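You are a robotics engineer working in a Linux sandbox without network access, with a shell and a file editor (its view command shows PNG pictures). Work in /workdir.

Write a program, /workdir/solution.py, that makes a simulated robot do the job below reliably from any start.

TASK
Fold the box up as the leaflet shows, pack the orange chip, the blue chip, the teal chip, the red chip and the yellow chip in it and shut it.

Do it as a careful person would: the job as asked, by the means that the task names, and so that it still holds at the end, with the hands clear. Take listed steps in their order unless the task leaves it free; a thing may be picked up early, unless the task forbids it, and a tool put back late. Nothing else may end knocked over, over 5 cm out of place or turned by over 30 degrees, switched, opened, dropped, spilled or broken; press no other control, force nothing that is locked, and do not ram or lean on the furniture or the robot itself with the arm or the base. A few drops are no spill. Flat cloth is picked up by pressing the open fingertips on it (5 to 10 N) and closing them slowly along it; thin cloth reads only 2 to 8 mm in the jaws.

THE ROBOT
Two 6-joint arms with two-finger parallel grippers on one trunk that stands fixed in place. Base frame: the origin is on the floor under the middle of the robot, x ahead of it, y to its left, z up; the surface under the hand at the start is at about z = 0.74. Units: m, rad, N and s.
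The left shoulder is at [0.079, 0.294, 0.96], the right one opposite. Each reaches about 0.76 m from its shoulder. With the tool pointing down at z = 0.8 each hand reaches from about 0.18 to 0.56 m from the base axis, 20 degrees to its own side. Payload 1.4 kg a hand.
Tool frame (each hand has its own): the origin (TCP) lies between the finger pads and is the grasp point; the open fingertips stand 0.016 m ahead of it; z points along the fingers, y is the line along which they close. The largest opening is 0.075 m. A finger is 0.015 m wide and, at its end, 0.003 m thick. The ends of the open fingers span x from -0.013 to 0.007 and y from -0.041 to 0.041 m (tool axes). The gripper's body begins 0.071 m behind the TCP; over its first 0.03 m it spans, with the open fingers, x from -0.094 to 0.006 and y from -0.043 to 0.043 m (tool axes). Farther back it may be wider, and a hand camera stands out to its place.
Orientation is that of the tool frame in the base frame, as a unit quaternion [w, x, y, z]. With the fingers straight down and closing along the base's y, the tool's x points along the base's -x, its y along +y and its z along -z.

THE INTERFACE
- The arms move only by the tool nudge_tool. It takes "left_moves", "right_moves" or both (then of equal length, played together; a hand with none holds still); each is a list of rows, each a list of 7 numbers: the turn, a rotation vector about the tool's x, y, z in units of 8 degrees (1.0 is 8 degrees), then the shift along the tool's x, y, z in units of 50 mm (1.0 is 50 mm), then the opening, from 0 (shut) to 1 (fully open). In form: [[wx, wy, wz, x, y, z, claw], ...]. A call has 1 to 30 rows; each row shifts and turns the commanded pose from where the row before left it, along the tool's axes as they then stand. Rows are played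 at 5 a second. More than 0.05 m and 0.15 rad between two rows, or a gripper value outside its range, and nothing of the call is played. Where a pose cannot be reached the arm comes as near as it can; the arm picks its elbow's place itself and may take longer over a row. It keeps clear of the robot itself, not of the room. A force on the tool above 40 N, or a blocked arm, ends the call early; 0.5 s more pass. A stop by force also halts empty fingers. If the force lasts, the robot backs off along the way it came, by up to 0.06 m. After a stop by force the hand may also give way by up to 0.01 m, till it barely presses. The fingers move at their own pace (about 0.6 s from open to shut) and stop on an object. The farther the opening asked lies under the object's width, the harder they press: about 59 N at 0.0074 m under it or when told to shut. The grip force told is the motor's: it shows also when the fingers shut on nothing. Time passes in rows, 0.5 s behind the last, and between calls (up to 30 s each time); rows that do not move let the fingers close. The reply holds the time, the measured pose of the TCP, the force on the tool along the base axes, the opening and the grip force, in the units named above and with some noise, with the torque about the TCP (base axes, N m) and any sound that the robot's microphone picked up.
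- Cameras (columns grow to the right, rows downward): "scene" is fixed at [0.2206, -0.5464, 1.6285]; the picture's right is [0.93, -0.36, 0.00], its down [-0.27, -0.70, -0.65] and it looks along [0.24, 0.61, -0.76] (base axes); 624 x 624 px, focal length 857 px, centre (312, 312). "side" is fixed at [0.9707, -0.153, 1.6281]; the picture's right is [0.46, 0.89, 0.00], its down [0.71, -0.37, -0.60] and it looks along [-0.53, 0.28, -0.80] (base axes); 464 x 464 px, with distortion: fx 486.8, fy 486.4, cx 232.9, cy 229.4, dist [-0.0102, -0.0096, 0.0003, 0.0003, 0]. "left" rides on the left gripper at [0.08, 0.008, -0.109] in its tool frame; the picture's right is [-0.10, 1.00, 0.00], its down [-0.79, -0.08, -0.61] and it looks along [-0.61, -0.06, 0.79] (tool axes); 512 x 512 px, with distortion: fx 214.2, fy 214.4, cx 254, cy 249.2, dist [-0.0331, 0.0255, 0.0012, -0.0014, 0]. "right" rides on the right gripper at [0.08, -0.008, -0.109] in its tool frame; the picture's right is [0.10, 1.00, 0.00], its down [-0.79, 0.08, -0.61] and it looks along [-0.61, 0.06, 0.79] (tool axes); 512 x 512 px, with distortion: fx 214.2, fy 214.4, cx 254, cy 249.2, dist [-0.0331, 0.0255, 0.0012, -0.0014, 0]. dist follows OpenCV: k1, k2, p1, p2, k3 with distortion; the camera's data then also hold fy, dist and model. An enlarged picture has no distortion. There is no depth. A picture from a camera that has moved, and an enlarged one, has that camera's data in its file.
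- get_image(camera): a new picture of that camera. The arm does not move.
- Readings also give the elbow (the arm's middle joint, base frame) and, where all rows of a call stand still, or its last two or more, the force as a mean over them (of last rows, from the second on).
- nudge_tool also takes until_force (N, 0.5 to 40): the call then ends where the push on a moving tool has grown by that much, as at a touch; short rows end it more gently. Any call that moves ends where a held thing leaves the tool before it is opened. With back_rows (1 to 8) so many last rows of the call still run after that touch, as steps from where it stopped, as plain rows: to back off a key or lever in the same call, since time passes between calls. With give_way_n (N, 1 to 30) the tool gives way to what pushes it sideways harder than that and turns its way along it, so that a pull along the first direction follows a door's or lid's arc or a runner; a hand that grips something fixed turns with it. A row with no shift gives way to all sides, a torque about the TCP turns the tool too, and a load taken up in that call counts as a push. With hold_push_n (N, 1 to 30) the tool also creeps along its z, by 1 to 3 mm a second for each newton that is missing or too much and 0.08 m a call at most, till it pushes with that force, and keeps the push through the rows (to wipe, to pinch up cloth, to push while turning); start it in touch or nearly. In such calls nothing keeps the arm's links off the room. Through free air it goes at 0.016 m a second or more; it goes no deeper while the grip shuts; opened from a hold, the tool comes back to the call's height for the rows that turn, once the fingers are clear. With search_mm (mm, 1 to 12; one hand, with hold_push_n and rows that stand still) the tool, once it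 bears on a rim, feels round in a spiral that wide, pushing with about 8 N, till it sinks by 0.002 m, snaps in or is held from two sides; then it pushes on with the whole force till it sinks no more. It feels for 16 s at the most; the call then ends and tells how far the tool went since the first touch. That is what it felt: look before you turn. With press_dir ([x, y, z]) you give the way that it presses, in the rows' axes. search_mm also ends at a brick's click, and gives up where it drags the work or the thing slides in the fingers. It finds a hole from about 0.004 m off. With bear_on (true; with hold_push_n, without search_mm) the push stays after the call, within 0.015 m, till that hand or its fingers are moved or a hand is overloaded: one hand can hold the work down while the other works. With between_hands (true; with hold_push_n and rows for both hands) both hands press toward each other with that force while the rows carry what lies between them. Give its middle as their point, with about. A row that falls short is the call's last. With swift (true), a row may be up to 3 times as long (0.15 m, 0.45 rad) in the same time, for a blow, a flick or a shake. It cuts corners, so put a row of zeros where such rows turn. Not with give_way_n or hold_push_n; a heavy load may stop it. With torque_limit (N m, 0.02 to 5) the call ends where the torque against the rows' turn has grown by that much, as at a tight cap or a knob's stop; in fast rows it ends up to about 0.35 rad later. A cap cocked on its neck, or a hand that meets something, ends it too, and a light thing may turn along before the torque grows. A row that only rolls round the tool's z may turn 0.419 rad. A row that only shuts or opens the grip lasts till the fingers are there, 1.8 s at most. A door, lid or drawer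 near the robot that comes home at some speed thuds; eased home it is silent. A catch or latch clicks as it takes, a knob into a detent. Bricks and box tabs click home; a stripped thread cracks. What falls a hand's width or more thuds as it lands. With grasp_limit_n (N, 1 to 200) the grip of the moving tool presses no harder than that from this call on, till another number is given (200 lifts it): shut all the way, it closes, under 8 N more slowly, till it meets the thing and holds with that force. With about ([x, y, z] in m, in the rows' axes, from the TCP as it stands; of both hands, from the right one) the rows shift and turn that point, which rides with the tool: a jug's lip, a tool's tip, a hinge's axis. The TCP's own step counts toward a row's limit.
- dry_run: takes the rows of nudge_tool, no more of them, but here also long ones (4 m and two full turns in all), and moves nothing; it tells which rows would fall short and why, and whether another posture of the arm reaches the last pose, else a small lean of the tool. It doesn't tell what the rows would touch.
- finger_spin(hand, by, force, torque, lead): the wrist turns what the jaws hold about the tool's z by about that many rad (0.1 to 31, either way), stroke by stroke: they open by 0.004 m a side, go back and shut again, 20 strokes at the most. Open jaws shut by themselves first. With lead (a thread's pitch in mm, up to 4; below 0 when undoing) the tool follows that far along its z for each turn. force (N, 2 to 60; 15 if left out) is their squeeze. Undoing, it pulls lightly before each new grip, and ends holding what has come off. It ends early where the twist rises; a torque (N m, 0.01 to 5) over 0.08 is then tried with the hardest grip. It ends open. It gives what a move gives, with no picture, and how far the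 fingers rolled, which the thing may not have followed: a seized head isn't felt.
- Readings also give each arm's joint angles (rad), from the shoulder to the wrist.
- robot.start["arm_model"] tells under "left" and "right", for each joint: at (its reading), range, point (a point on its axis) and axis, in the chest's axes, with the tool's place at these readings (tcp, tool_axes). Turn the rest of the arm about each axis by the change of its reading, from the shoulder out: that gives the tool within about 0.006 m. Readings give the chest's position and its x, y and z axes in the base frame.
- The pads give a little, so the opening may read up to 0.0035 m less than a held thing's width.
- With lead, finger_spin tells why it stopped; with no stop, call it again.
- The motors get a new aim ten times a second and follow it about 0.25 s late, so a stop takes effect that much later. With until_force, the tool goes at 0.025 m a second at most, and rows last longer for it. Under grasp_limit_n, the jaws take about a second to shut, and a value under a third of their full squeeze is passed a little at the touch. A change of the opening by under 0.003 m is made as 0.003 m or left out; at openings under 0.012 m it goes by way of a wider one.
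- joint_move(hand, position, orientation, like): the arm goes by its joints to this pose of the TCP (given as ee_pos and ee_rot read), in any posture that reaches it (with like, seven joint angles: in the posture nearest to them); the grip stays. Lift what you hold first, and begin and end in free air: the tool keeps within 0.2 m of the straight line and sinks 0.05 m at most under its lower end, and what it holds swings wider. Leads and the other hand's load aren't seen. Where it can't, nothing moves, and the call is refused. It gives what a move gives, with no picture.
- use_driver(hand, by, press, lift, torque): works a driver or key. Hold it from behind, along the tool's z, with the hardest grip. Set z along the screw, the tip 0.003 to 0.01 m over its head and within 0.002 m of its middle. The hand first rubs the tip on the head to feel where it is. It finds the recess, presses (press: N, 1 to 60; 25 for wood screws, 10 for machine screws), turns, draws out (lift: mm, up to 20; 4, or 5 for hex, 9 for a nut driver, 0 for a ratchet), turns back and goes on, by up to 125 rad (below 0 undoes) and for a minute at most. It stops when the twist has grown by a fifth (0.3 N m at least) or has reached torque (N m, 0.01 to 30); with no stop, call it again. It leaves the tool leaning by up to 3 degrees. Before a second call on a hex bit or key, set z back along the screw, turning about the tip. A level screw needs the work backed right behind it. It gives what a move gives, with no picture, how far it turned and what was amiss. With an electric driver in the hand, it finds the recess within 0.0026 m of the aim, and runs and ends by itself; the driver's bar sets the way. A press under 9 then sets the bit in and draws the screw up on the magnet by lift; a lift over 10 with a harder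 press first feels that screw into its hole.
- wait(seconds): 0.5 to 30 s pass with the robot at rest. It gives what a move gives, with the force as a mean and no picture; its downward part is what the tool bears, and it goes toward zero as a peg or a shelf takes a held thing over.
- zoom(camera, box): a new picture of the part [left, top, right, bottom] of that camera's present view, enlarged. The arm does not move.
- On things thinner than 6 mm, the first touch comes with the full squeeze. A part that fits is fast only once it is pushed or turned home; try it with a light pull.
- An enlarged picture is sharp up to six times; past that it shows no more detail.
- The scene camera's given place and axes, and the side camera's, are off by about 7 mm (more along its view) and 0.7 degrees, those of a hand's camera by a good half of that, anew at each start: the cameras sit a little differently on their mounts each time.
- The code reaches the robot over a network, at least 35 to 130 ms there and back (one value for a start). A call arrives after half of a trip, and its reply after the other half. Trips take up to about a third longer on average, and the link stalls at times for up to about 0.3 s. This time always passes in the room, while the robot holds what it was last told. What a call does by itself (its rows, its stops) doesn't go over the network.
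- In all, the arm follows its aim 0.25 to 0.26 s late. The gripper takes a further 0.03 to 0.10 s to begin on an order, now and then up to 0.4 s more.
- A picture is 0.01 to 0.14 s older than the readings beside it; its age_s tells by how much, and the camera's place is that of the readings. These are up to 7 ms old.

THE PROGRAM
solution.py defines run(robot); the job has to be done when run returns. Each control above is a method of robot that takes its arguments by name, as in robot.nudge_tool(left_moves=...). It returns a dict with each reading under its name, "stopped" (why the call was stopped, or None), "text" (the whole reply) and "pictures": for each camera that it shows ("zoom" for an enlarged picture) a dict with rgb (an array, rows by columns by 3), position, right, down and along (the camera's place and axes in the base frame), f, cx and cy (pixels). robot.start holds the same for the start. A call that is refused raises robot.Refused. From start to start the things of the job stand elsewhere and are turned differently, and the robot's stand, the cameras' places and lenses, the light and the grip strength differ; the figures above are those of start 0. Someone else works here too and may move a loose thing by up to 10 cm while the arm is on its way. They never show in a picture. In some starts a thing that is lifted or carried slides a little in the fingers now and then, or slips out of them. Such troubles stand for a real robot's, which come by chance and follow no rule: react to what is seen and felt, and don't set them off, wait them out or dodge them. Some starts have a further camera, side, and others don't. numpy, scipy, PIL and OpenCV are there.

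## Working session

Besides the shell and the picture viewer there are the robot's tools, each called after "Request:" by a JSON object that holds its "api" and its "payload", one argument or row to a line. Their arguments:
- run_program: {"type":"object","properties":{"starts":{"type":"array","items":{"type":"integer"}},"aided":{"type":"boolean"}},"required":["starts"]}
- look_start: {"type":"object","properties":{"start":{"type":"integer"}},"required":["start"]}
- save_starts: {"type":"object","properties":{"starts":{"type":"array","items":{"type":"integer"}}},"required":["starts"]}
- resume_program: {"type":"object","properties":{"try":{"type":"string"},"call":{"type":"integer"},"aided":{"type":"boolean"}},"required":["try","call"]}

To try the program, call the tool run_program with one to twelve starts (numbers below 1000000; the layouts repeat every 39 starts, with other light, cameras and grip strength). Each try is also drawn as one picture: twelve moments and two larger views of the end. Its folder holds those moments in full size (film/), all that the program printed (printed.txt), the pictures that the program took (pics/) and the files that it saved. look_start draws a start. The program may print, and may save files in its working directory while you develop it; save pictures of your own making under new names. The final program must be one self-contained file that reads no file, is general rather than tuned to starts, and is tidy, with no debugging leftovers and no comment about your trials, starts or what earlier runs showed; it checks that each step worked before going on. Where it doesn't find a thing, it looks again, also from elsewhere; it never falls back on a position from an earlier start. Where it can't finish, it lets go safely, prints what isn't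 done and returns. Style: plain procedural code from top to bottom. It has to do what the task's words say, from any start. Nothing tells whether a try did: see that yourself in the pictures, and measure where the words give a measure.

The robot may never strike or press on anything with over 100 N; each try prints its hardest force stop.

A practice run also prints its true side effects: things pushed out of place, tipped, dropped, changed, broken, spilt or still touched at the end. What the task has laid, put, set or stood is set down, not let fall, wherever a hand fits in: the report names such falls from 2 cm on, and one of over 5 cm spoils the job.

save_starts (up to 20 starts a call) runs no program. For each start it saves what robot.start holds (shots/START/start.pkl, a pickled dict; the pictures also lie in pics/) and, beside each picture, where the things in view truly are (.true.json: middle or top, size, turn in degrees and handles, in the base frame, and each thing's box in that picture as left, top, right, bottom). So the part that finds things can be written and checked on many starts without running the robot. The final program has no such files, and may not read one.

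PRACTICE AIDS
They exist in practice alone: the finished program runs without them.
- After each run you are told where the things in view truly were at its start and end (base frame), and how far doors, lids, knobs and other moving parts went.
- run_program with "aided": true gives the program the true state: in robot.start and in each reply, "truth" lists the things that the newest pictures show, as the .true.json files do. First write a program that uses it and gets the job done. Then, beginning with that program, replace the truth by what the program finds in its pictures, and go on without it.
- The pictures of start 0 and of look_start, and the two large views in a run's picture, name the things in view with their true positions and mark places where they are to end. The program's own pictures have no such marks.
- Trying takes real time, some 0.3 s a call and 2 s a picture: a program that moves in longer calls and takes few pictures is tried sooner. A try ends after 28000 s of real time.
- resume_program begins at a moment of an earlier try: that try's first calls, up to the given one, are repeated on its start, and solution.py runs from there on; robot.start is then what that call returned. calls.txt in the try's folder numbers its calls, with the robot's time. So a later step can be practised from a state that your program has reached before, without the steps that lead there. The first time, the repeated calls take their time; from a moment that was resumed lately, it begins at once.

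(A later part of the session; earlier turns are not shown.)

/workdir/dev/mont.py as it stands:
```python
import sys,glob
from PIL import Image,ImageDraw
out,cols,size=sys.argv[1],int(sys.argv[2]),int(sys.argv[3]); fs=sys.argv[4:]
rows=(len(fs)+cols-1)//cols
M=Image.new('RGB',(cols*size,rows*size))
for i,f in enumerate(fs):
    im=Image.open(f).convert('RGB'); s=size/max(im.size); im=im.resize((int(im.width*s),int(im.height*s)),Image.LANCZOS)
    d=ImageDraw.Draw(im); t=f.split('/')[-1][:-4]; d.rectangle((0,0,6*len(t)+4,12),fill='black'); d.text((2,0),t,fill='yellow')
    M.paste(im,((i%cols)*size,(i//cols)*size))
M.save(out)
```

View /tmp/m.png

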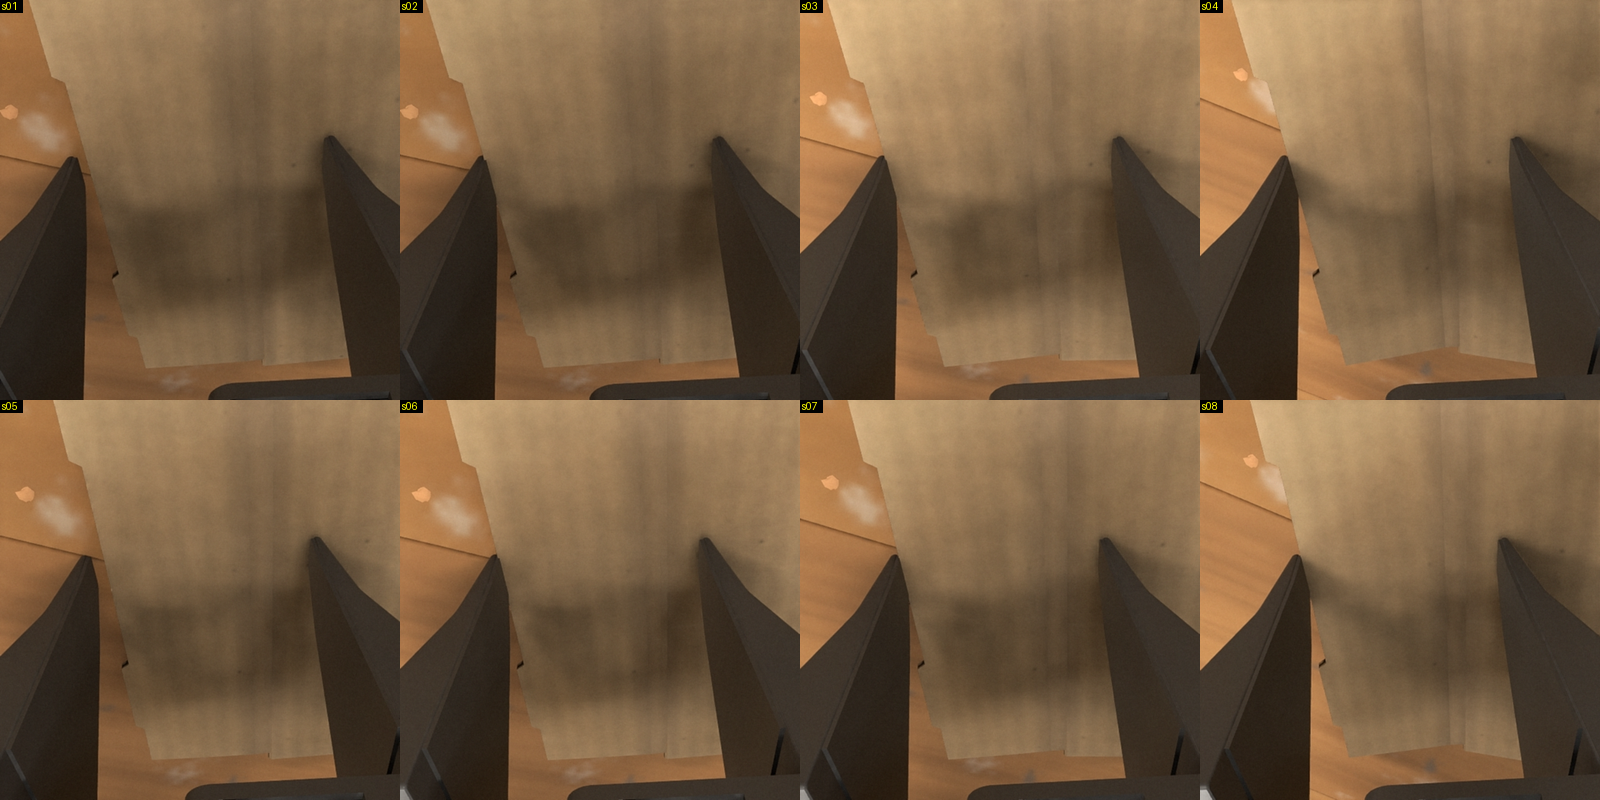

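```bash
cd /workdir; ls; ls dev; wc -l dev/*.py
```

```text
__pycache__
dev
pics
runs
shots
solution.py
start0
b.sh
base.py
cal12.pkl
cal37.pkl
dbg.py
e1.py
e2.py
e3.py
e4.py
e5.py
e6.py
g.py
g3.py
h.py
kin.py
mkcal.py
mont.py
mv.py
mv0.py
mv3.py
mv_old.py
see.py
v.sh
  127 dev/base.py
   14 dev/dbg.py
   17 dev/e1.py
   45 dev/e2.py
   20 dev/e3.py
    5 dev/e4.py
    8 dev/e5.py
   12 dev/e6.py
  156 dev/g.py
   72 dev/g3.py
   49 dev/h.py
   35 dev/kin.py
   23 dev/mkcal.py
   10 dev/mont.py
  111 dev/mv.py
   53 dev/mv0.py
  109 dev/mv3.py
  116 dev/mv_old.py
  102 dev/see.py
 1084 total
```

```bash
cd /workdir/dev; cat base.py kin.py mv.py
```

```text
import math
import numpy as np
import cv2
from scipy.spatial.transform import Rotation

TABLE = 0.74
CARD = 0.003
UP = np.array([0.0, 0.0, 1.0])


def unit(v):
    v = np.asarray(v, float)
    return v / np.linalg.norm(v)


def turn(vec):
    return cv2.Rodrigues(np.asarray(vec, float))[0]


def turn_of(R):
    return Rotation.from_matrix(R).as_rotvec()


def frame(R=np.eye(3), p=(0, 0, 0)):
    T = np.eye(4)
    T[:3, :3], T[:3, 3] = R, p
    return T


def inverse(T):
    return frame(T[:3, :3].T, -T[:3, :3].T @ T[:3, 3])


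def apply(T, pts):
    return np.asarray(pts, float) @ T[:3, :3].T + T[:3, 3]


def hinge(point, axis, angle):
    R = turn(np.asarray(axis, float) * angle)
    return frame(R, point - R @ point)


def flat_pose(x, y, yaw, z=TABLE + CARD / 2):
    return frame(turn(UP * yaw), (x, y, z))


def read_pose(reply, hand):
    w, x, y, z = reply[hand + "_ee_rot"]
    return frame(Rotation.from_quat([x, y, z, w]).as_matrix(), reply[hand + "_ee_pos"])


def make_panels():
    """name: (parent, point on the crease, crease axis, outline); the flat blank in m, x right, y to the lid."""
    def whole(half):
        return half + [(-x, y) for x, y in half[::-1]]
    panels = {
        "base": (None, (0, 0), (1, 0), whole([(96.5, -69), (96.5, 69)])),
        "front": ("base", (0, -69), (-1, 0), whole([(97.9, -114.2), (97.9, -76), (96.5, -69)])),
        "top": ("front", (0, -114.2), (-1, 0), whole([(93.3, -120.9), (93.6, -114.2)])),
        "inner": ("top", (0, -120.9), (-1, 0), whole([(35.2, -162.5), (37, -165.5), (68.8, -165.5), (70.6, -162.5),
                                                      (90.9, -162.5), (93.3, -120.9)])),
        "back": ("base", (0, 69), (1, 0), whole([(96.5, 69), (96.5, 114)])),
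        "lid": ("back", (0, 114), (1, 0), whole([(92.5, 114), (92.5, 242.2)])),
        "flap": ("lid", (0, 242.2), (1, 0), whole([(87.3, 242.2), (75.8, 278.8)])),
    }
    for tag, s in (("R", 1), ("L", -1)):
        def own(pts):
            return [(s * x, y) for x, y in pts][::s]
        panels["side" + tag] = ("base", (s * 96.5, 0), (0, -s), own([(96.5, -65.8), (141.5, -65.8), (141.5, 65.8), (96.5, 65.8)]))
        panels["fear" + tag] = ("side" + tag, (0, -65.6), (-1, 0),
                                own([(99.8, -123.4), (129.4, -123.4), (139.4, -103.8), (139.4, -65.6), (99.8, -65.6)]))
        panels["bear" + tag] = ("side" + tag, (0, 65.6), (1, 0),
                                own([(99.8, 65.6), (139.6, 65.6), (139.6, 98.1), (129.6, 117.9), (99.8, 117.9)]))
        panels["wing" + tag] = ("lid", (s * 92.3, 0), (0, -s),
                                own([(92.3, 120.2), (99, 121.7), (106.5, 127), (114.1, 135), (129.3, 162.1), (129.3, 221.1), (92.3, 235.5)]))
    return {n: (par, np.r_[pt, 0] / 1000, np.r_[ax, 0.0], np.array(poly) / 1000) for n, (par, pt, ax, poly) in panels.items()}


PANELS = make_panels()
CREASES = [n for n in PANELS if n != "base"]
SLOTS = [np.array([(s * 34.7, -64.2), (s * 71.6, -64.2), (s * 71.6, -59.8), (s * 34.7, -59.8)][::-s]) / 1000 for s in (1, -1)]


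def panel_frames(pose, angles):
    """For each panel, the map from flat-blank coordinates to the base frame."""
    out = {}
    for name, (parent, point, axis, _) in PANELS.items():
        out[name] = pose if parent is None else out[parent] @ hinge(point, axis, angles.get(name, 0.0))
    return out


def camera_pose(pic):
    R = np.array([pic["right"], pic["down"], pic["along"]], float).T
    u, _, vt = np.linalg.svd(R)
    return frame(u @ vt, pic["position"])


def project(pic, pts):
    """Pixel (column, row) of points given in the camera's own axes."""
    z = np.maximum(pts[..., 2], 1e-3)
    x, y = pts[..., 0] / z, pts[..., 1] / z
    if "dist" in pic:
        k1, k2, p1, p2, k3 = pic["dist"]
        x, y = np.clip(x, -2, 2), np.clip(y, -2, 2)
        r2 = x * x + y * y
        g = 1 + r2 * (k1 + r2 * (k2 + r2 * k3))
        x, y = x * g + 2 * p1 * x * y + p2 * (r2 + 2 * x * x), y * g + p1 * (r2 + 2 * y * y) + 2 * p2 * x * y
    return np.stack([pic["cx"] - 0.5 + pic["f"] * x, pic["cy"] - 0.5 + pic.get("fy", pic["f"]) * y], -1)


def arm_pose(model, q):
    """Tool pose in the chest's axes for seven joint readings, and each joint's present point and axis."""
    T, joints = np.eye(4), []
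    for at, point, axis, angle in zip(model["at"], model["point"], model["axis"], q):
        point, axis = np.array(point), np.array(axis)
        if axis.any():
            axis = unit(axis)
            joints.append((apply(T, point), T[:3, :3] @ axis))
            T = T @ hinge(point, axis, angle - at)
    u, _, vt = np.linalg.svd(np.array(model["tool_axes"]).T)
    return T @ frame(u @ vt, model["tcp"]), joints


def tool_axes(heading, pitch=0.0, lean=0.0):
    """Fingers down with the camera looking toward heading; pitch swings the tips that way, lean to its left."""
    down = np.array([[-1.0, 0, 0], [0, 1, 0], [0, 0, -1]])
    return turn(UP * heading) @ turn([lean, 0, 0]) @ turn([0, -pitch, 0]) @ down
D = math.radians
SHOULDER = {"left": np.array([0.06, 0.3, 0.96]), "right": np.array([0.06, -0.3, 0.96])}
LOW = np.array([-2.55, -1.5, 0.12, -1.52, 0.06, -2.04])
HIGH = np.array([2.55, 2.03, 3.03, 1.52, 3.08, 2.04])
# The arm at joint angles HOME, from its shoulder: a point on each axis, the axis, and the tool.
HOME = np.array([0, 0, 1, 1, 1, 0]) * math.pi / 2
JOINTS = np.array([[[0, 0, 0], [0, 0, -1]], [[0.02, 0, 0], [0, 1, 0]], [[0.02, 0, 0.264], [0, 1, 0]],
                   [[0.265, 0, 0.324], [0, 1, 0]], [[0.265, 0, 0.25], [1, 0, 0]], [[0.265, 0, 0.25], [0, 0, 1]]])
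TOOL = frame(np.diag([-1.0, 1, -1]), (0.221, 0, 0.0837))


def fk(hand, q):
    """Tool pose for six joint angles, and each joint's present point and axis."""
    T, joints = frame(p=SHOULDER[hand]), []
    for (point, axis), angle in zip(JOINTS, q - HOME):
        joints.append((apply(T, point), T[:3, :3] @ axis))
        T = T @ hinge(point, axis, angle)
    return T @ TOOL, joints


def ik(hand, T):
    """Joint angles for a tool pose, elbow up; None where it is too far."""
    w = apply(T, (-0.044, 0, -0.1663)) - SHOULDER[hand]
    az = math.atan2(w[1], w[0])
    R = turn(UP * -az) @ T[:3, :3]
    pitch, lean = math.atan2(R[0, 2], -R[2, 2]), math.asin(np.clip(R[1, 2], -1, 1))
    x, z = math.hypot(w[0], w[1]) - 0.02 - 0.074 * math.sin(pitch), w[2] + 0.074 * math.cos(pitch)
    upper, fore, kink = 0.264, math.hypot(0.245, 0.06), math.atan2(0.06, 0.245)
    c = (x * x + z * z - upper ** 2 - fore ** 2) / (2 * upper * fore)
    if abs(c) >= 1:
        return None
    bend = math.acos(c)
    q2 = math.atan2(x, z) - math.atan2(fore * math.sin(bend), upper + fore * math.cos(bend))
    rest = turn([-lean, 0, 0]) @ turn([0, pitch, 0]) @ R
    return np.array([-az, q2, bend + kink, math.pi - pitch - q2 - bend - kink, math.pi / 2 + lean, math.atan2(-rest[0, 1], rest[1, 1])])
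import pickle, os, re
S = {}
IDX = [0, 1, 3, 4, 5, 6]
CHEST = frame(p=(0, 0, 0.96))
SAG = np.radians([0, 0.04, 0.1, 0.6, 0.4, 0])
def log(*a):
    with open("log.txt", "a") as f: print(*a, file=f)

def setup(robot):
    n = os.getcwd().split("start")[-1]
    cal = pickle.load(open(f"/workdir/dev/cal{n}.pkl", "rb"))
    st = robot.start
    S.update(robot=robot, last=st, model=cal["model"], off=cal["off"], shift=cal["shift"], mount=cal["mount"], fixed=cal["fixed"], aim={h: read_pose(st, h) for h in ("left", "right")},
             claw={h: float(np.clip(st[h+"_finger_gap"]/0.075 if st[h+"_grip_force"]<5 else 0,0,1)) for h in ("left", "right")}, log=[])
    S["trim"] = {h: np.zeros(6) for h in S["aim"]}; S["bias"] = {h: np.zeros(6) for h in S["aim"]}
    if st["time"] > 0:
        for h in S["aim"]: sync(h)
    if "own" not in cal: S["off"]["right"] = S["off"]["right"] * [-1, 1, 1, 1, -1, -1]

def sag(T, J):
    masses = [(1.47, (J[1][0] + J[2][0]) / 2, 2), (0.98, (J[2][0] + J[3][0]) / 2, 3), (0.87, J[4][0], 4), (0.7, apply(T, [-.04, 0, -.1]), 6)]
    m = np.array([sum(w * (p - p0) for w, p, k in masses if j < k) for j, (p0, a) in enumerate(J)]); a = np.array([a for p, a in J])
    return SAG * -9.81 * (a[:, 0] * m[:, 1] - a[:, 1] * m[:, 0])

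def true_pose(hand, r=None):
    q = ik(hand, read_pose(r or S["last"], hand))
    return S["shift"][hand] @ fk(hand, q + S["off"][hand] + sag(*fk(hand, q)))[0]

SOFT = np.array([.0038, .0035, .005, .06, .057, .1])
def to_aim(hand, T, load=None):
    q = ik(hand, inverse(S["shift"][hand]) @ T)
    if q is None: raise RuntimeError(f"too far {hand} {T[:3, 3].round(3)}")
    A, J = fk(hand, q)
    give = 0 if load is None else (SOFT + SAG) * [np.cross(apply(A, load[1]) - p, load[0]) @ a for p, a in J]
    q = q - S["off"][hand] - sag(A, J) - give + S["trim"][hand]
    if (q < LOW).any() or (q > HIGH).any(): raise RuntimeError(f"out of reach {hand} {T[:3, 3].round(3)} {q.round(2)}")
    return fk(hand, q)[0]

def rows_to(hand, a, b, c0, c1, step, swing):
    qa, qb = ik(hand, a), ik(hand, b)
    n = max(1, math.ceil(np.linalg.norm(b[:3, 3] - a[:3, 3]) / step), math.ceil(np.linalg.norm(turn_of(a[:3, :3].T @ b[:3, :3])) / swing))
    if n > 3 and qa is not None: n = max(n, math.ceil(abs(qb - qa).max() / swing))
    while True:
        Ts = [frame(fk(hand, qa + (qb - qa) * t)[0][:3, :3], a[:3, 3] + (b[:3, 3] - a[:3, 3]) * t) for t in np.arange(1, n + 1) / n]
        if all(np.linalg.norm(turn_of(p[:3, :3].T @ q[:3, :3])) < .148 for p, q in zip([a] + Ts, Ts)): break
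        n += 1
    return [(T, c0 + (c1 - c0) * (k + 1) / n) for k, T in enumerate(Ts)]

class Blocked(Exception):
    """A move ended early."""

def move(hand, poses, gap=None, load=None, step=0.03, swing=0.12, **kw):
    if isinstance(poses, np.ndarray): poses = [poses]
    claws = [g / .075 for g in gap] if isinstance(gap, (list, tuple, np.ndarray)) else [S["claw"][hand] if gap is None else gap / .075] * len(poses)
    path, a, c = [], S["aim"][hand], claws[0]
    for b, c1, ld in zip(poses, claws, load if isinstance(load, list) else [load] * len(poses)):
        b = to_aim(hand, b, ld)
        path += rows_to(hand, a, b, c, c1, step, swing); a, c = b, c1
    S.setdefault("goal", {})[hand] = poses[-1]
    for i in range(0, len(path), 30):
        rows, a = [], S["aim"][hand]
        for b, c in path[i:i + 30]:
            d = inverse(a) @ b
            rows.append([*map(float, turn_of(d[:3, :3]) / math.radians(8)), *map(float, d[:3, 3] / 0.05), float(np.clip(c,0,1))]); a = b
        r = S["last"] = S["robot"].nudge_tool(**{hand + "_moves": rows}, **kw)
        S["aim"][hand], S["claw"][hand] = a, float(np.clip(c,0,1))
        note = " ".join(l for l in r["text"].split("\n") if l and not re.match(r"(stops so|time|left_|right_|chest|truth|\w+ joints allow)", l))
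        if note: log("   >", note[:160])
        if r["stopped"] or "out of reach" in r["text"]:
            S["aim"][hand] = read_pose(r, hand); S["claw"][hand] = min(r[hand + "_finger_gap"] / .075, 1); S["stops"] = S.get("stops", 0) + 1
            if S["stops"] > 6: raise RuntimeError("too many stops")
            raise Blocked(r["stopped"])
    return r

def settle(hand, T, gap=None):
    """Go to T in free air and trim away what the joints' friction leaves of the error."""
    S["trim"][hand] = S["bias"][hand]; r = move(hand, [T] * 2, gap)
    S["trim"][hand] = e = np.clip(ik(hand, S["aim"][hand]) - ik(hand, read_pose(r, hand)), -.03, .03)
    S["bias"][hand] = .7 * S["bias"][hand] + .3 * e

def sync(hand):
    r = S["last"]; q = r[hand + "_ee_rot"]
    S["robot"].joint_move(hand=hand, position=r[hand + "_ee_pos"], orientation=q, like=r[hand + "_joint angles"])

def snap(cam, tag=""):
    r = S["robot"].get_image(camera=cam)
    S["log"].append(dict(tag=tag, cam=cam, pic=r["pictures"][cam], state={k: v for k, v in S["last"].items() if k != "pictures"}, truth=r.get("truth")))
    return r["pictures"][cam]

def zoom_on(cam, P, half):
    p = S["fixed"][cam]
    c = apply(inverse(camera_pose(p)), P); u, v = project(p, c); h = max(p["f"] * half / c[2], 20); n = p["rgb"].shape[0]
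    u, v = np.clip([u, v], h, n - h)
    return S["robot"].zoom(camera=cam, box=[int(u - h), int(v - h), int(u + h), int(v + h)])

def zoom_hand(hand, box=(130, 110, 380, 360)):
    return S["robot"].zoom(camera=hand, box=list(box))

def dump():
    pickle.dump(dict(log=S["log"], start=S["robot"].start), open("log.pkl", "wb"))

def true_box(r):
    b = [t for t in r["truth"] if t["name"] == "box"][0]
    return flat_pose(*b["centre"][:2], math.radians(b["yaw"]))

def tell(tag, hand="left", r=None):
    T = true_pose(hand); r0 = S["last"]; r = r or r0
    parts = " ".join(f'{t["name"][4:].replace("left ","L").replace("right ","R").replace(" ","")}={t["now"]:.0f}' for t in r.get("truth", []) if "now" in t and abs(t["now"]) > .5)
    b = [f'box {t["centre"]} {t["yaw"]:.0f} tilt {t["tilt"]}' for t in r.get("truth", []) if t["name"] == "box"]
    G = S.get("goal", {}).get(hand, T)
    log(tag, f'{r0["time"]}s', "err", np.round((T[:3, 3] - G[:3, 3]) * 1000, 1), np.degrees(turn_of(T[:3,:3]@G[:3,:3].T)).round(0), "F", np.round(r0.get(hand + "_mean force", r0[hand + "_contact_force"]),0), "gap", round(r0[hand + "_finger_gap"]*1000,1), r0[hand+"_grip_force"], r0["stopped"] or "", parts, *b, *[l for l in r0["text"].split("\n") if "sound" in l or "hear" in l])
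```

```bash
cd /workdir/dev; cat g.py; cat e5.py; cat e6.py; cat b.sh v.sh
```

```text
TIP = 0.016
def lifted(T, dz): return frame(T[:3, :3], T[:3, 3] + [0, 0, dz])
def back(T, d): return T @ frame(p=(0, 0, -d))
def wrap(a): return (a + math.pi) % (2 * math.pi) - math.pi
def yaw_of(B): return math.atan2(B[1, 0], B[0, 0])
ANG = {}
def angle(name):
    for t in S["last"]["truth"]:
        if "now" in t: ANG[t["name"][4:]] = t["now"]
    return ANG.get(name, float("nan"))
def box():
    for t in S["last"]["truth"]:
        if t["name"] == "box": S["box"] = flat_pose(*t["centre"][:2], math.radians(t["yaw"])); S["tilt"] = t["tilt"]
    return S["box"]
def peek(P, half=.05, cam="side"):
    S["last"] = dict(S["last"], truth=zoom_on(cam, P, half)["truth"])
def show(hand="left", box=(130, 90, 380, 340)):
    p = zoom_hand(hand, box); keep(p["pictures"]["zoom"]["rgb"]); S["last"] = dict(S["last"], truth=p["truth"])
def keep(rgb):
    S["shown"] = S.get("shown", 0) + 1; cv2.imwrite(f"s{S['shown']:02d}.png", rgb[..., ::-1])
def err(h="left"):
    T, G = true_pose(h), S["goal"][h]; d = inverse(G) @ T
    return f"e{apply(d, (0, 0, TIP)).round(4) * 1000 - (0, 0, 16)}{np.degrees(turn_of(d[:3, :3])).round(0)}".replace(". ", " ").replace("  ", " ")
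def crease(B, x, y, out): return B @ frame(turn(UP * D(out)), (x, y, 0))
def radial(p, h="left"): return math.atan2(p[1] - (.3 if h == "left" else -.3), p[0] - .06)
def best_side(C, h="left"): return 1 if math.sin(radial(C[:3, 3], h) - yaw_of(C)) > 0 else -1
def astride(C, side, d, psi, g, dz=0):
    """Inner fingertip d inside the crease on the card, hand rolled inward by psi."""
    R = turn([0, -psi, 0]) @ tool_axes(side * math.pi / 2)
    return C @ frame(R, np.array([-d + g / 2 * math.cos(psi), 0, CARD / 2 + dz + g / 2 * math.sin(psi)]) - R[:, 2] * TIP)
def st(name, h="left"):
    r = S["last"]; box()
    return f'{angle(name):.0f}/g{r[h + "_finger_gap"]*1000:.0f}/G{r[h + "_grip_force"]:.0f}/N{r[h + "_contact_force"][2]:.0f}' + (f'/tilt{S["tilt"]}' if S["tilt"] else "")
def slide(goal, at=(0, .03, 0), h="left", N=12):
    B = box(); p0, p1 = apply(B, at), apply(goal, at)
    hd = (radial(p0) + radial(p1)) / 2; way = unit(p1 - p0)
    def pose(t, dz=0): return frame(tool_axes(hd), p0 + (p1 - p0) * t + UP * (CARD / 2 + TIP + dz))
    move(h, pose(0, .04), .07); settle(h, pose(0, .008)); tip = (.004, 0, TIP)
    move(h, [pose(0, -.001)] * 2); move(h, [pose(0)] * 2 + [pose(t) for t in np.linspace(0, 1, 6)] + [pose(1)] * 2, load=[(N * UP, tip)] * 2 + [(N * UP - .4 * N * way, tip)] * 8, step=.012, swing=.06)
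    move(h, [pose(1), pose(1, .05)]); B = box(); log("box", B[:2, 3], math.degrees(yaw_of(B)))
def place_box(x, y, at=(0, .03, 0)):
    for k in range(3):
        B = box(); dp = np.array([x, y]) - B[:2, 3]
        if np.linalg.norm(dp) < .025: return
        slide(flat_pose(*(B[:2, 3] + 1.15 * dp), yaw_of(B)), at)
def inner_tip(s, g, N, share=1): return (N * UP, (.004, s * g * (share - .5), TIP))
def hover(h, T, g=None, height=.085):
    """Rise to the travelling height and go over T."""
    now = true_pose(h); z = TABLE + TIP + height
    move(h, [lifted(now, max(0, z - now[2, 3]))]); move(h, lifted(T, max(0, z - T[2, 3])), g)
def shifted(T, v): return frame(T[:3, :3], T[:3, 3] + v)
def land(h, T, g, clear, load, wide=np.zeros(3)):
    W = shifted(T, wide); hover(h, W, g)
    if wide.any(): move(h, lifted(W, .012), step=.02)
    settle(h, lifted(T, .007))
    move(h, [lifted(T, -.001)] * 2 + [T] * 3, load=[None] * 2 + [(load[0] * k, load[1]) for k in (.5, 1, 1)])
def retreat(h):
    move(h, true_pose(h), min(S["last"][h + "_finger_gap"] + .012, .075), grasp_limit_n=200); hover(h, true_pose(h))
def leave(h, C, s, d, psi, N):
    gs = np.linspace(S["last"][h + "_finger_gap"], .075, 5)[1:]
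    move(h, [astride(C, s, d, psi, g) for g in gs] + [astride(C, s, d, psi / 2, .075, .008), astride(C, s, d, 0, .075, .03), astride(C, s, d, 0, .075, .085)], [*gs, .075, .075, .075],
         [inner_tip(s, g, N * k) for g, k in zip(gs, (.8, .6, .4, .2))] + [None] * 3, grasp_limit_n=200)
def roll(name, C, L, th, goal, h="left", N=15, G=7, hold=15, dmax=.03, thick=.0025, tall=0, top=35):
    s = best_side(C); out = []; th = D(th); span = max(L * math.cos(th), 0) + .0015 * math.sin(th); height = L * math.sin(th); low = height < .006
    d = min(.066 - span, .018 if height < .002 else dmax); g = min(d + span + (.007 if low else .014), .075); psi0 = -CARD / g
    share = .55 if low else .8; both = inner_tip(s, g, N, share)
    land(h, astride(C, s, d, psi0, g), g, 0, both, C[:3, 0] * .01 * (height > .002)); out.append(st(name))
    gs = np.linspace(g, d + span - (.005 if low else .003), 4)[1:]
    move(h, [astride(C, s, d - max(d + span - x, 0) * low, psi0, x) for x in gs], gs, both, **({} if low else dict(grasp_limit_n=G))); out.append(st(name))
    d = np.clip(S["last"][h + "_finger_gap"] - span, d - .006, d); depth = height - (span + d) * math.sin(psi0)
    def gap(psi): return d * math.cos(psi) + math.sqrt(max(L * L - (depth + d * math.sin(psi)) ** 2, (.6 * L) ** 2))
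    psi = D(27 if height < .002 else top if height < .018 else top + 5); part = np.r_[psi0, psi0, np.linspace(psi0 + D(4), psi, int((psi - psi0) / .14) + 1)]
    free = depth + d * math.sin(psi) > .7 * L
    move(h, [astride(C, s, d, p, gap(p)) for p in part], [gap(p) - .006 for p in part] if free else 0, [both] * 2 + [inner_tip(s, gap(p), N) for p in part[2:]], grasp_limit_n=G, swing=.145); out.append("rolled " + st(name))
    free = free and S["last"][h + "_grip_force"] < 3.5
    if free:
        a = D(goal) - psi; g = S["last"][h + "_finger_gap"]
        end = min(g, (d * math.sin(D(goal)) + thick) / math.sin(a) if a > math.pi / 2 else d * math.cos(psi) + L * math.cos(a))
        gs = np.r_[np.linspace(g, end, max(int((g - end) / .0032), 1) + 1)[1:], end]
        move(h, [astride(C, s, d, psi, x) for x in gs], gs, [inner_tip(s, x, N) for x in gs], grasp_limit_n=G + 3); out.append(f"d{d*1000:.0f} end{end*1000:.0f}:" + st(name))
        S["last"] = S["robot"].wait(seconds=hold); out.append("held " + st(name))
    leave(h, C, s, d, psi, N); log("roll", name, *out, "rest", angle(name), box()[:2, 3].round(3))
    return free
def curl(name, place, L, want, goal, bend=None, **kw):
    for k in range(7):
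        C = crease(box(), *place); peek(C[:3, 3]); th = bend() if bend else angle(name)
        if th >= want: return
        try:
            if roll(name, C, L, th, goal, **kw) and th > 55: goal += 8
        except Blocked: retreat("left")
def feasible(h, T):
    q = ik(h, T)
    return -9 if q is None else min((q - LOW).min(), (HIGH - q).min())
def carry(x, y, yaw, h="left", sides=(1, -1)):
    B, goal = box(), flat_pose(x, y, D(yaw)); options = []
    for s in sides:
        name = "right side" if s > 0 else "left side"; peek(apply(B, (s * .1, 0, .02))); th = angle(name)
        if th < 60: continue
        for k in (1, -1):
            G = frame(turn([0, s * (math.pi / 2 - D(th)), 0]), (s * .0965, 0, 0)) @ frame(tool_axes(k * math.pi / 2), (0, 0, .034))
            options.append((min(feasible(h, P @ G) - 3 * abs(np.linalg.norm(((P @ G)[:3, 3] - SHOULDER[h])[:2]) - .35) for P in (B, goal)), G))
    G = max(options, key=lambda o: o[0])[1]
    hover(h, B @ G, .04); settle(h, lifted(B @ G, .04)); move(h, B @ G); move(h, [B @ G] * 3, 0, grasp_limit_n=20)
    dy = wrap(D(yaw) - yaw_of(B)); n = max(2, int(abs(dy) / .2))
    path = [lifted(flat_pose(*(B[:2, 3] + (goal[:2, 3] - B[:2, 3]) * t), yaw_of(B) + dy * t) @ G, .004) for t in np.linspace(0, 1, n + 1)]
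    move(h, path + [goal @ G] * 2, step=.015, swing=.08); g = S["last"][h + "_finger_gap"]
    move(h, [goal @ G] * 2, .04, grasp_limit_n=200); hover(h, goal @ G); B = box(); log("carried", g, B[:2, 3], round(math.degrees(yaw_of(B))))
def sweep(s, t, anchor, path, hold, h="left", N=11):
    name = ("right" if s > 0 else "left") + (" back" if t > 0 else " front") + " ear"; side = name.split()[0] + " side"
    B = box(); H = np.array([s * .0965, t * .0656, 0]); out = []
    def at(a, r): return apply(B, H + r * np.array([-s * math.sin(D(a)), t * math.cos(D(a)), 0]))
    A = at(anchor, .066 if t < 0 else .060)
    def pose(a, r, psi=D(5), dz=0):
        v = at(a, r) - A; g = np.linalg.norm(v) / math.cos(psi)
        return astride(frame(turn(UP * math.atan2(v[1], v[0])), A), s * t, 0, psi, g, dz) @ frame(p=(-.007, 0, 0)), g
    peek(at(0, 0), .03)
    T, g = pose(*path[0], D(1.5)); land(h, T, g, .055, inner_tip(s * t, g, N), T[:3, 1] * np.sign(T[:3, 1] @ (T[:3, 3] - A)) * .012 * (path[0][0] < 0)); out.append(st(name) + err())
    pts = [(1 - u) * np.array(p) + u * np.array(q) for p, q in zip(path, path[1:]) for u in np.arange(0, 1, .2)] + [path[-1]] * 2
    Ts, gs = zip(*[pose(*p) for p in pts])
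    move(h, Ts, gs, [inner_tip(s * t, g, N) for g in gs]); out.append(st(name) + f" side {angle(side):.0f}" + err())
    S["last"] = S["robot"].wait(seconds=hold); out.append(st(name))
    Ts, gs = zip(*[pose(*p) for p in pts[:-1][::-2]])
    move(h, Ts, gs, [inner_tip(s * t, g, N * .7) for g in gs]); out.append(f"back {angle(name):.0f} {angle(side):.0f}"); hover(h, Ts[-1]); peek(at(0, 0), .05)
    log("sweep", name, *out, "rest", angle(name), angle(side), box()[:2, 3].round(3))
def ear(s, t):
    sweep(s, t, 56, [(-33, .032), (15, .025), (80, .022)], 2)
    sweep(s, t, 98, [(20, .028), (90, .024), (140, .03)], 12)


def way(a): return np.array([math.cos(D(a)), math.sin(D(a))])
def press(h, P, heading, pitch, lean, N):
    R = tool_axes(heading, pitch, lean); T = frame(R, P - R @ (.005, 0, TIP))
    land(h, T, 0, 0, (N * UP, (.005, 0, TIP)))
def wrap_wall(h="right"):
    B = box(); C = crease(B, 0, -.069, -90); peek(C[:3, 3]); s = best_side(C, h); top = angle("wall top")
    press("left", apply(B, (-.01, .033, CARD / 2)), yaw_of(B), D(10), D(-33), 14); tell("anchor")
    def pose(x, z, psi, g):
        R = turn([0, -D(psi), 0]) @ tool_axes(s * math.pi / 2, D(30))
        return C @ frame(R, np.array([x - g / 2 * math.cos(D(psi)), 0, z - g / 2 * math.sin(D(psi))]) - R @ (.005, 0, TIP))
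    def go(keys, n, tag, **kw):
        keys = [S["key"]] + keys; S["key"] = keys[-1]
        pts = [np.array(p) * (1 - u) + np.array(q) * u for p, q in zip(keys, keys[1:]) for u in np.arange(1, n + 1) / n]
        move(h, [pose(*p) for p in pts], [p[3] for p in pts], **kw); show(h, (110, 90, 400, 380)); tell(tag, h)
    def pair(O, I): v = np.array(O) - I; return (*O, math.degrees(math.atan2(v[1], v[0])), np.linalg.norm(v))
    k = S["key"] = (.058 + .048 * max(way(top)[0], 0), .007, -25, .075)
    hover(h, pose(*k), .075, .12); settle(h, pose(*k))
    go([(*(.047 * way(a + 8)), -25, .075) for a in (0, 10, 20, 30)], 2, "lift")
    go([(.02, .03, -25, .075), (-.001, .03, -36, .075)], 4, "up")
    go([pair((-.001, .03), (-.037, .06)), pair((-.001, .026), (-.036, .045))], 4, "press")
    go([pair((0, .02), (-.032, .029))], 4, "215")
    go([pair((.001, .0145), (-.0216, .0168))], 4, "245")
    go([(.0015, .012, 0, .012)], 3, "270")
    T = pose(.0015, .012, 0, .0097)
    move(h, [T] * 3, 0, grasp_limit_n=30); tell("squeeze", h)
    move(h, [T] * 2, .05, grasp_limit_n=200); hover(h, T); show(h); tell("free", h)
    move("left", true_pose("left")); hover("left", true_pose("left"))
def run(robot):
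    setup(robot); box()
    place_box(.345, .25); curl("right side", (.0965, 0, 0), .045, 79, 155)
    carry(.375, .40, -45); curl("left side", (-.0965, 0, 180), .045, 79, 155)
    ear(1, 1); ear(-1, 1)
    carry(.40, .28, 22); ear(1, -1); ear(-1, -1)
    curl("wall top", (0, -.1142, -90), .0483, 65, 135)
    peek(box()[:3, 3], .15)
def run(robot):
    setup(robot); box(); h = "left"; L = .0483; N = 15
    for d in (.018, .010):
        C = crease(box(), 0, -.1142, -90); peek(C[:3, 3]); s = best_side(C); g = d + L + .007; psi0 = -CARD / g; both = inner_tip(s, g, N, .55)
        land(h, astride(C, s, d, psi0, g), g, 0, both); log(st("wall top"), err()); show(h, (170, 160, 340, 330))
        for x in (g - .0035, g - .007, g - .0105):
            move(h, [astride(C, s, d - max(d + L - x, 0), psi0, x)] * 2, x, both); log(round(x * 1000), st("wall top"), err(), S["last"]["left_contact_force"], box()[:2, 3])
        show(h, (170, 160, 340, 330)); d = S["last"][h + "_finger_gap"] - L
        for psi in (0, 3, 7, 14):
            move(h, [astride(C, s, d, D(psi), d + L)], 0, inner_tip(s, g, N), grasp_limit_n=7); log(psi, st("wall top"), err(), box()[:2, 3])
            if psi in (3, 14): show(h, (170, 160, 340, 330))
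        leave(h, C, s, d, D(psi), N)
#!/bin/bash
cd /workdir/dev; for f in "$@"; do cat $f.py; echo; echo; done > ../solution.py; python3 -m py_compile ../solution.py
#!/bin/bash
d=$(ls -d /workdir/runs/* | tail -1); echo $d; head -${3:-45} $d/log.txt 2>/dev/null | cut -c1-700; tail -3 $d/printed.txt | cut -c1-300
f=$(ls $d/s[0-9]*.png 2>/dev/null); [ -n "$f" ] && python3 /workdir/dev/mont.py /tmp/m.png ${1:-4} ${2:-400} $f
```

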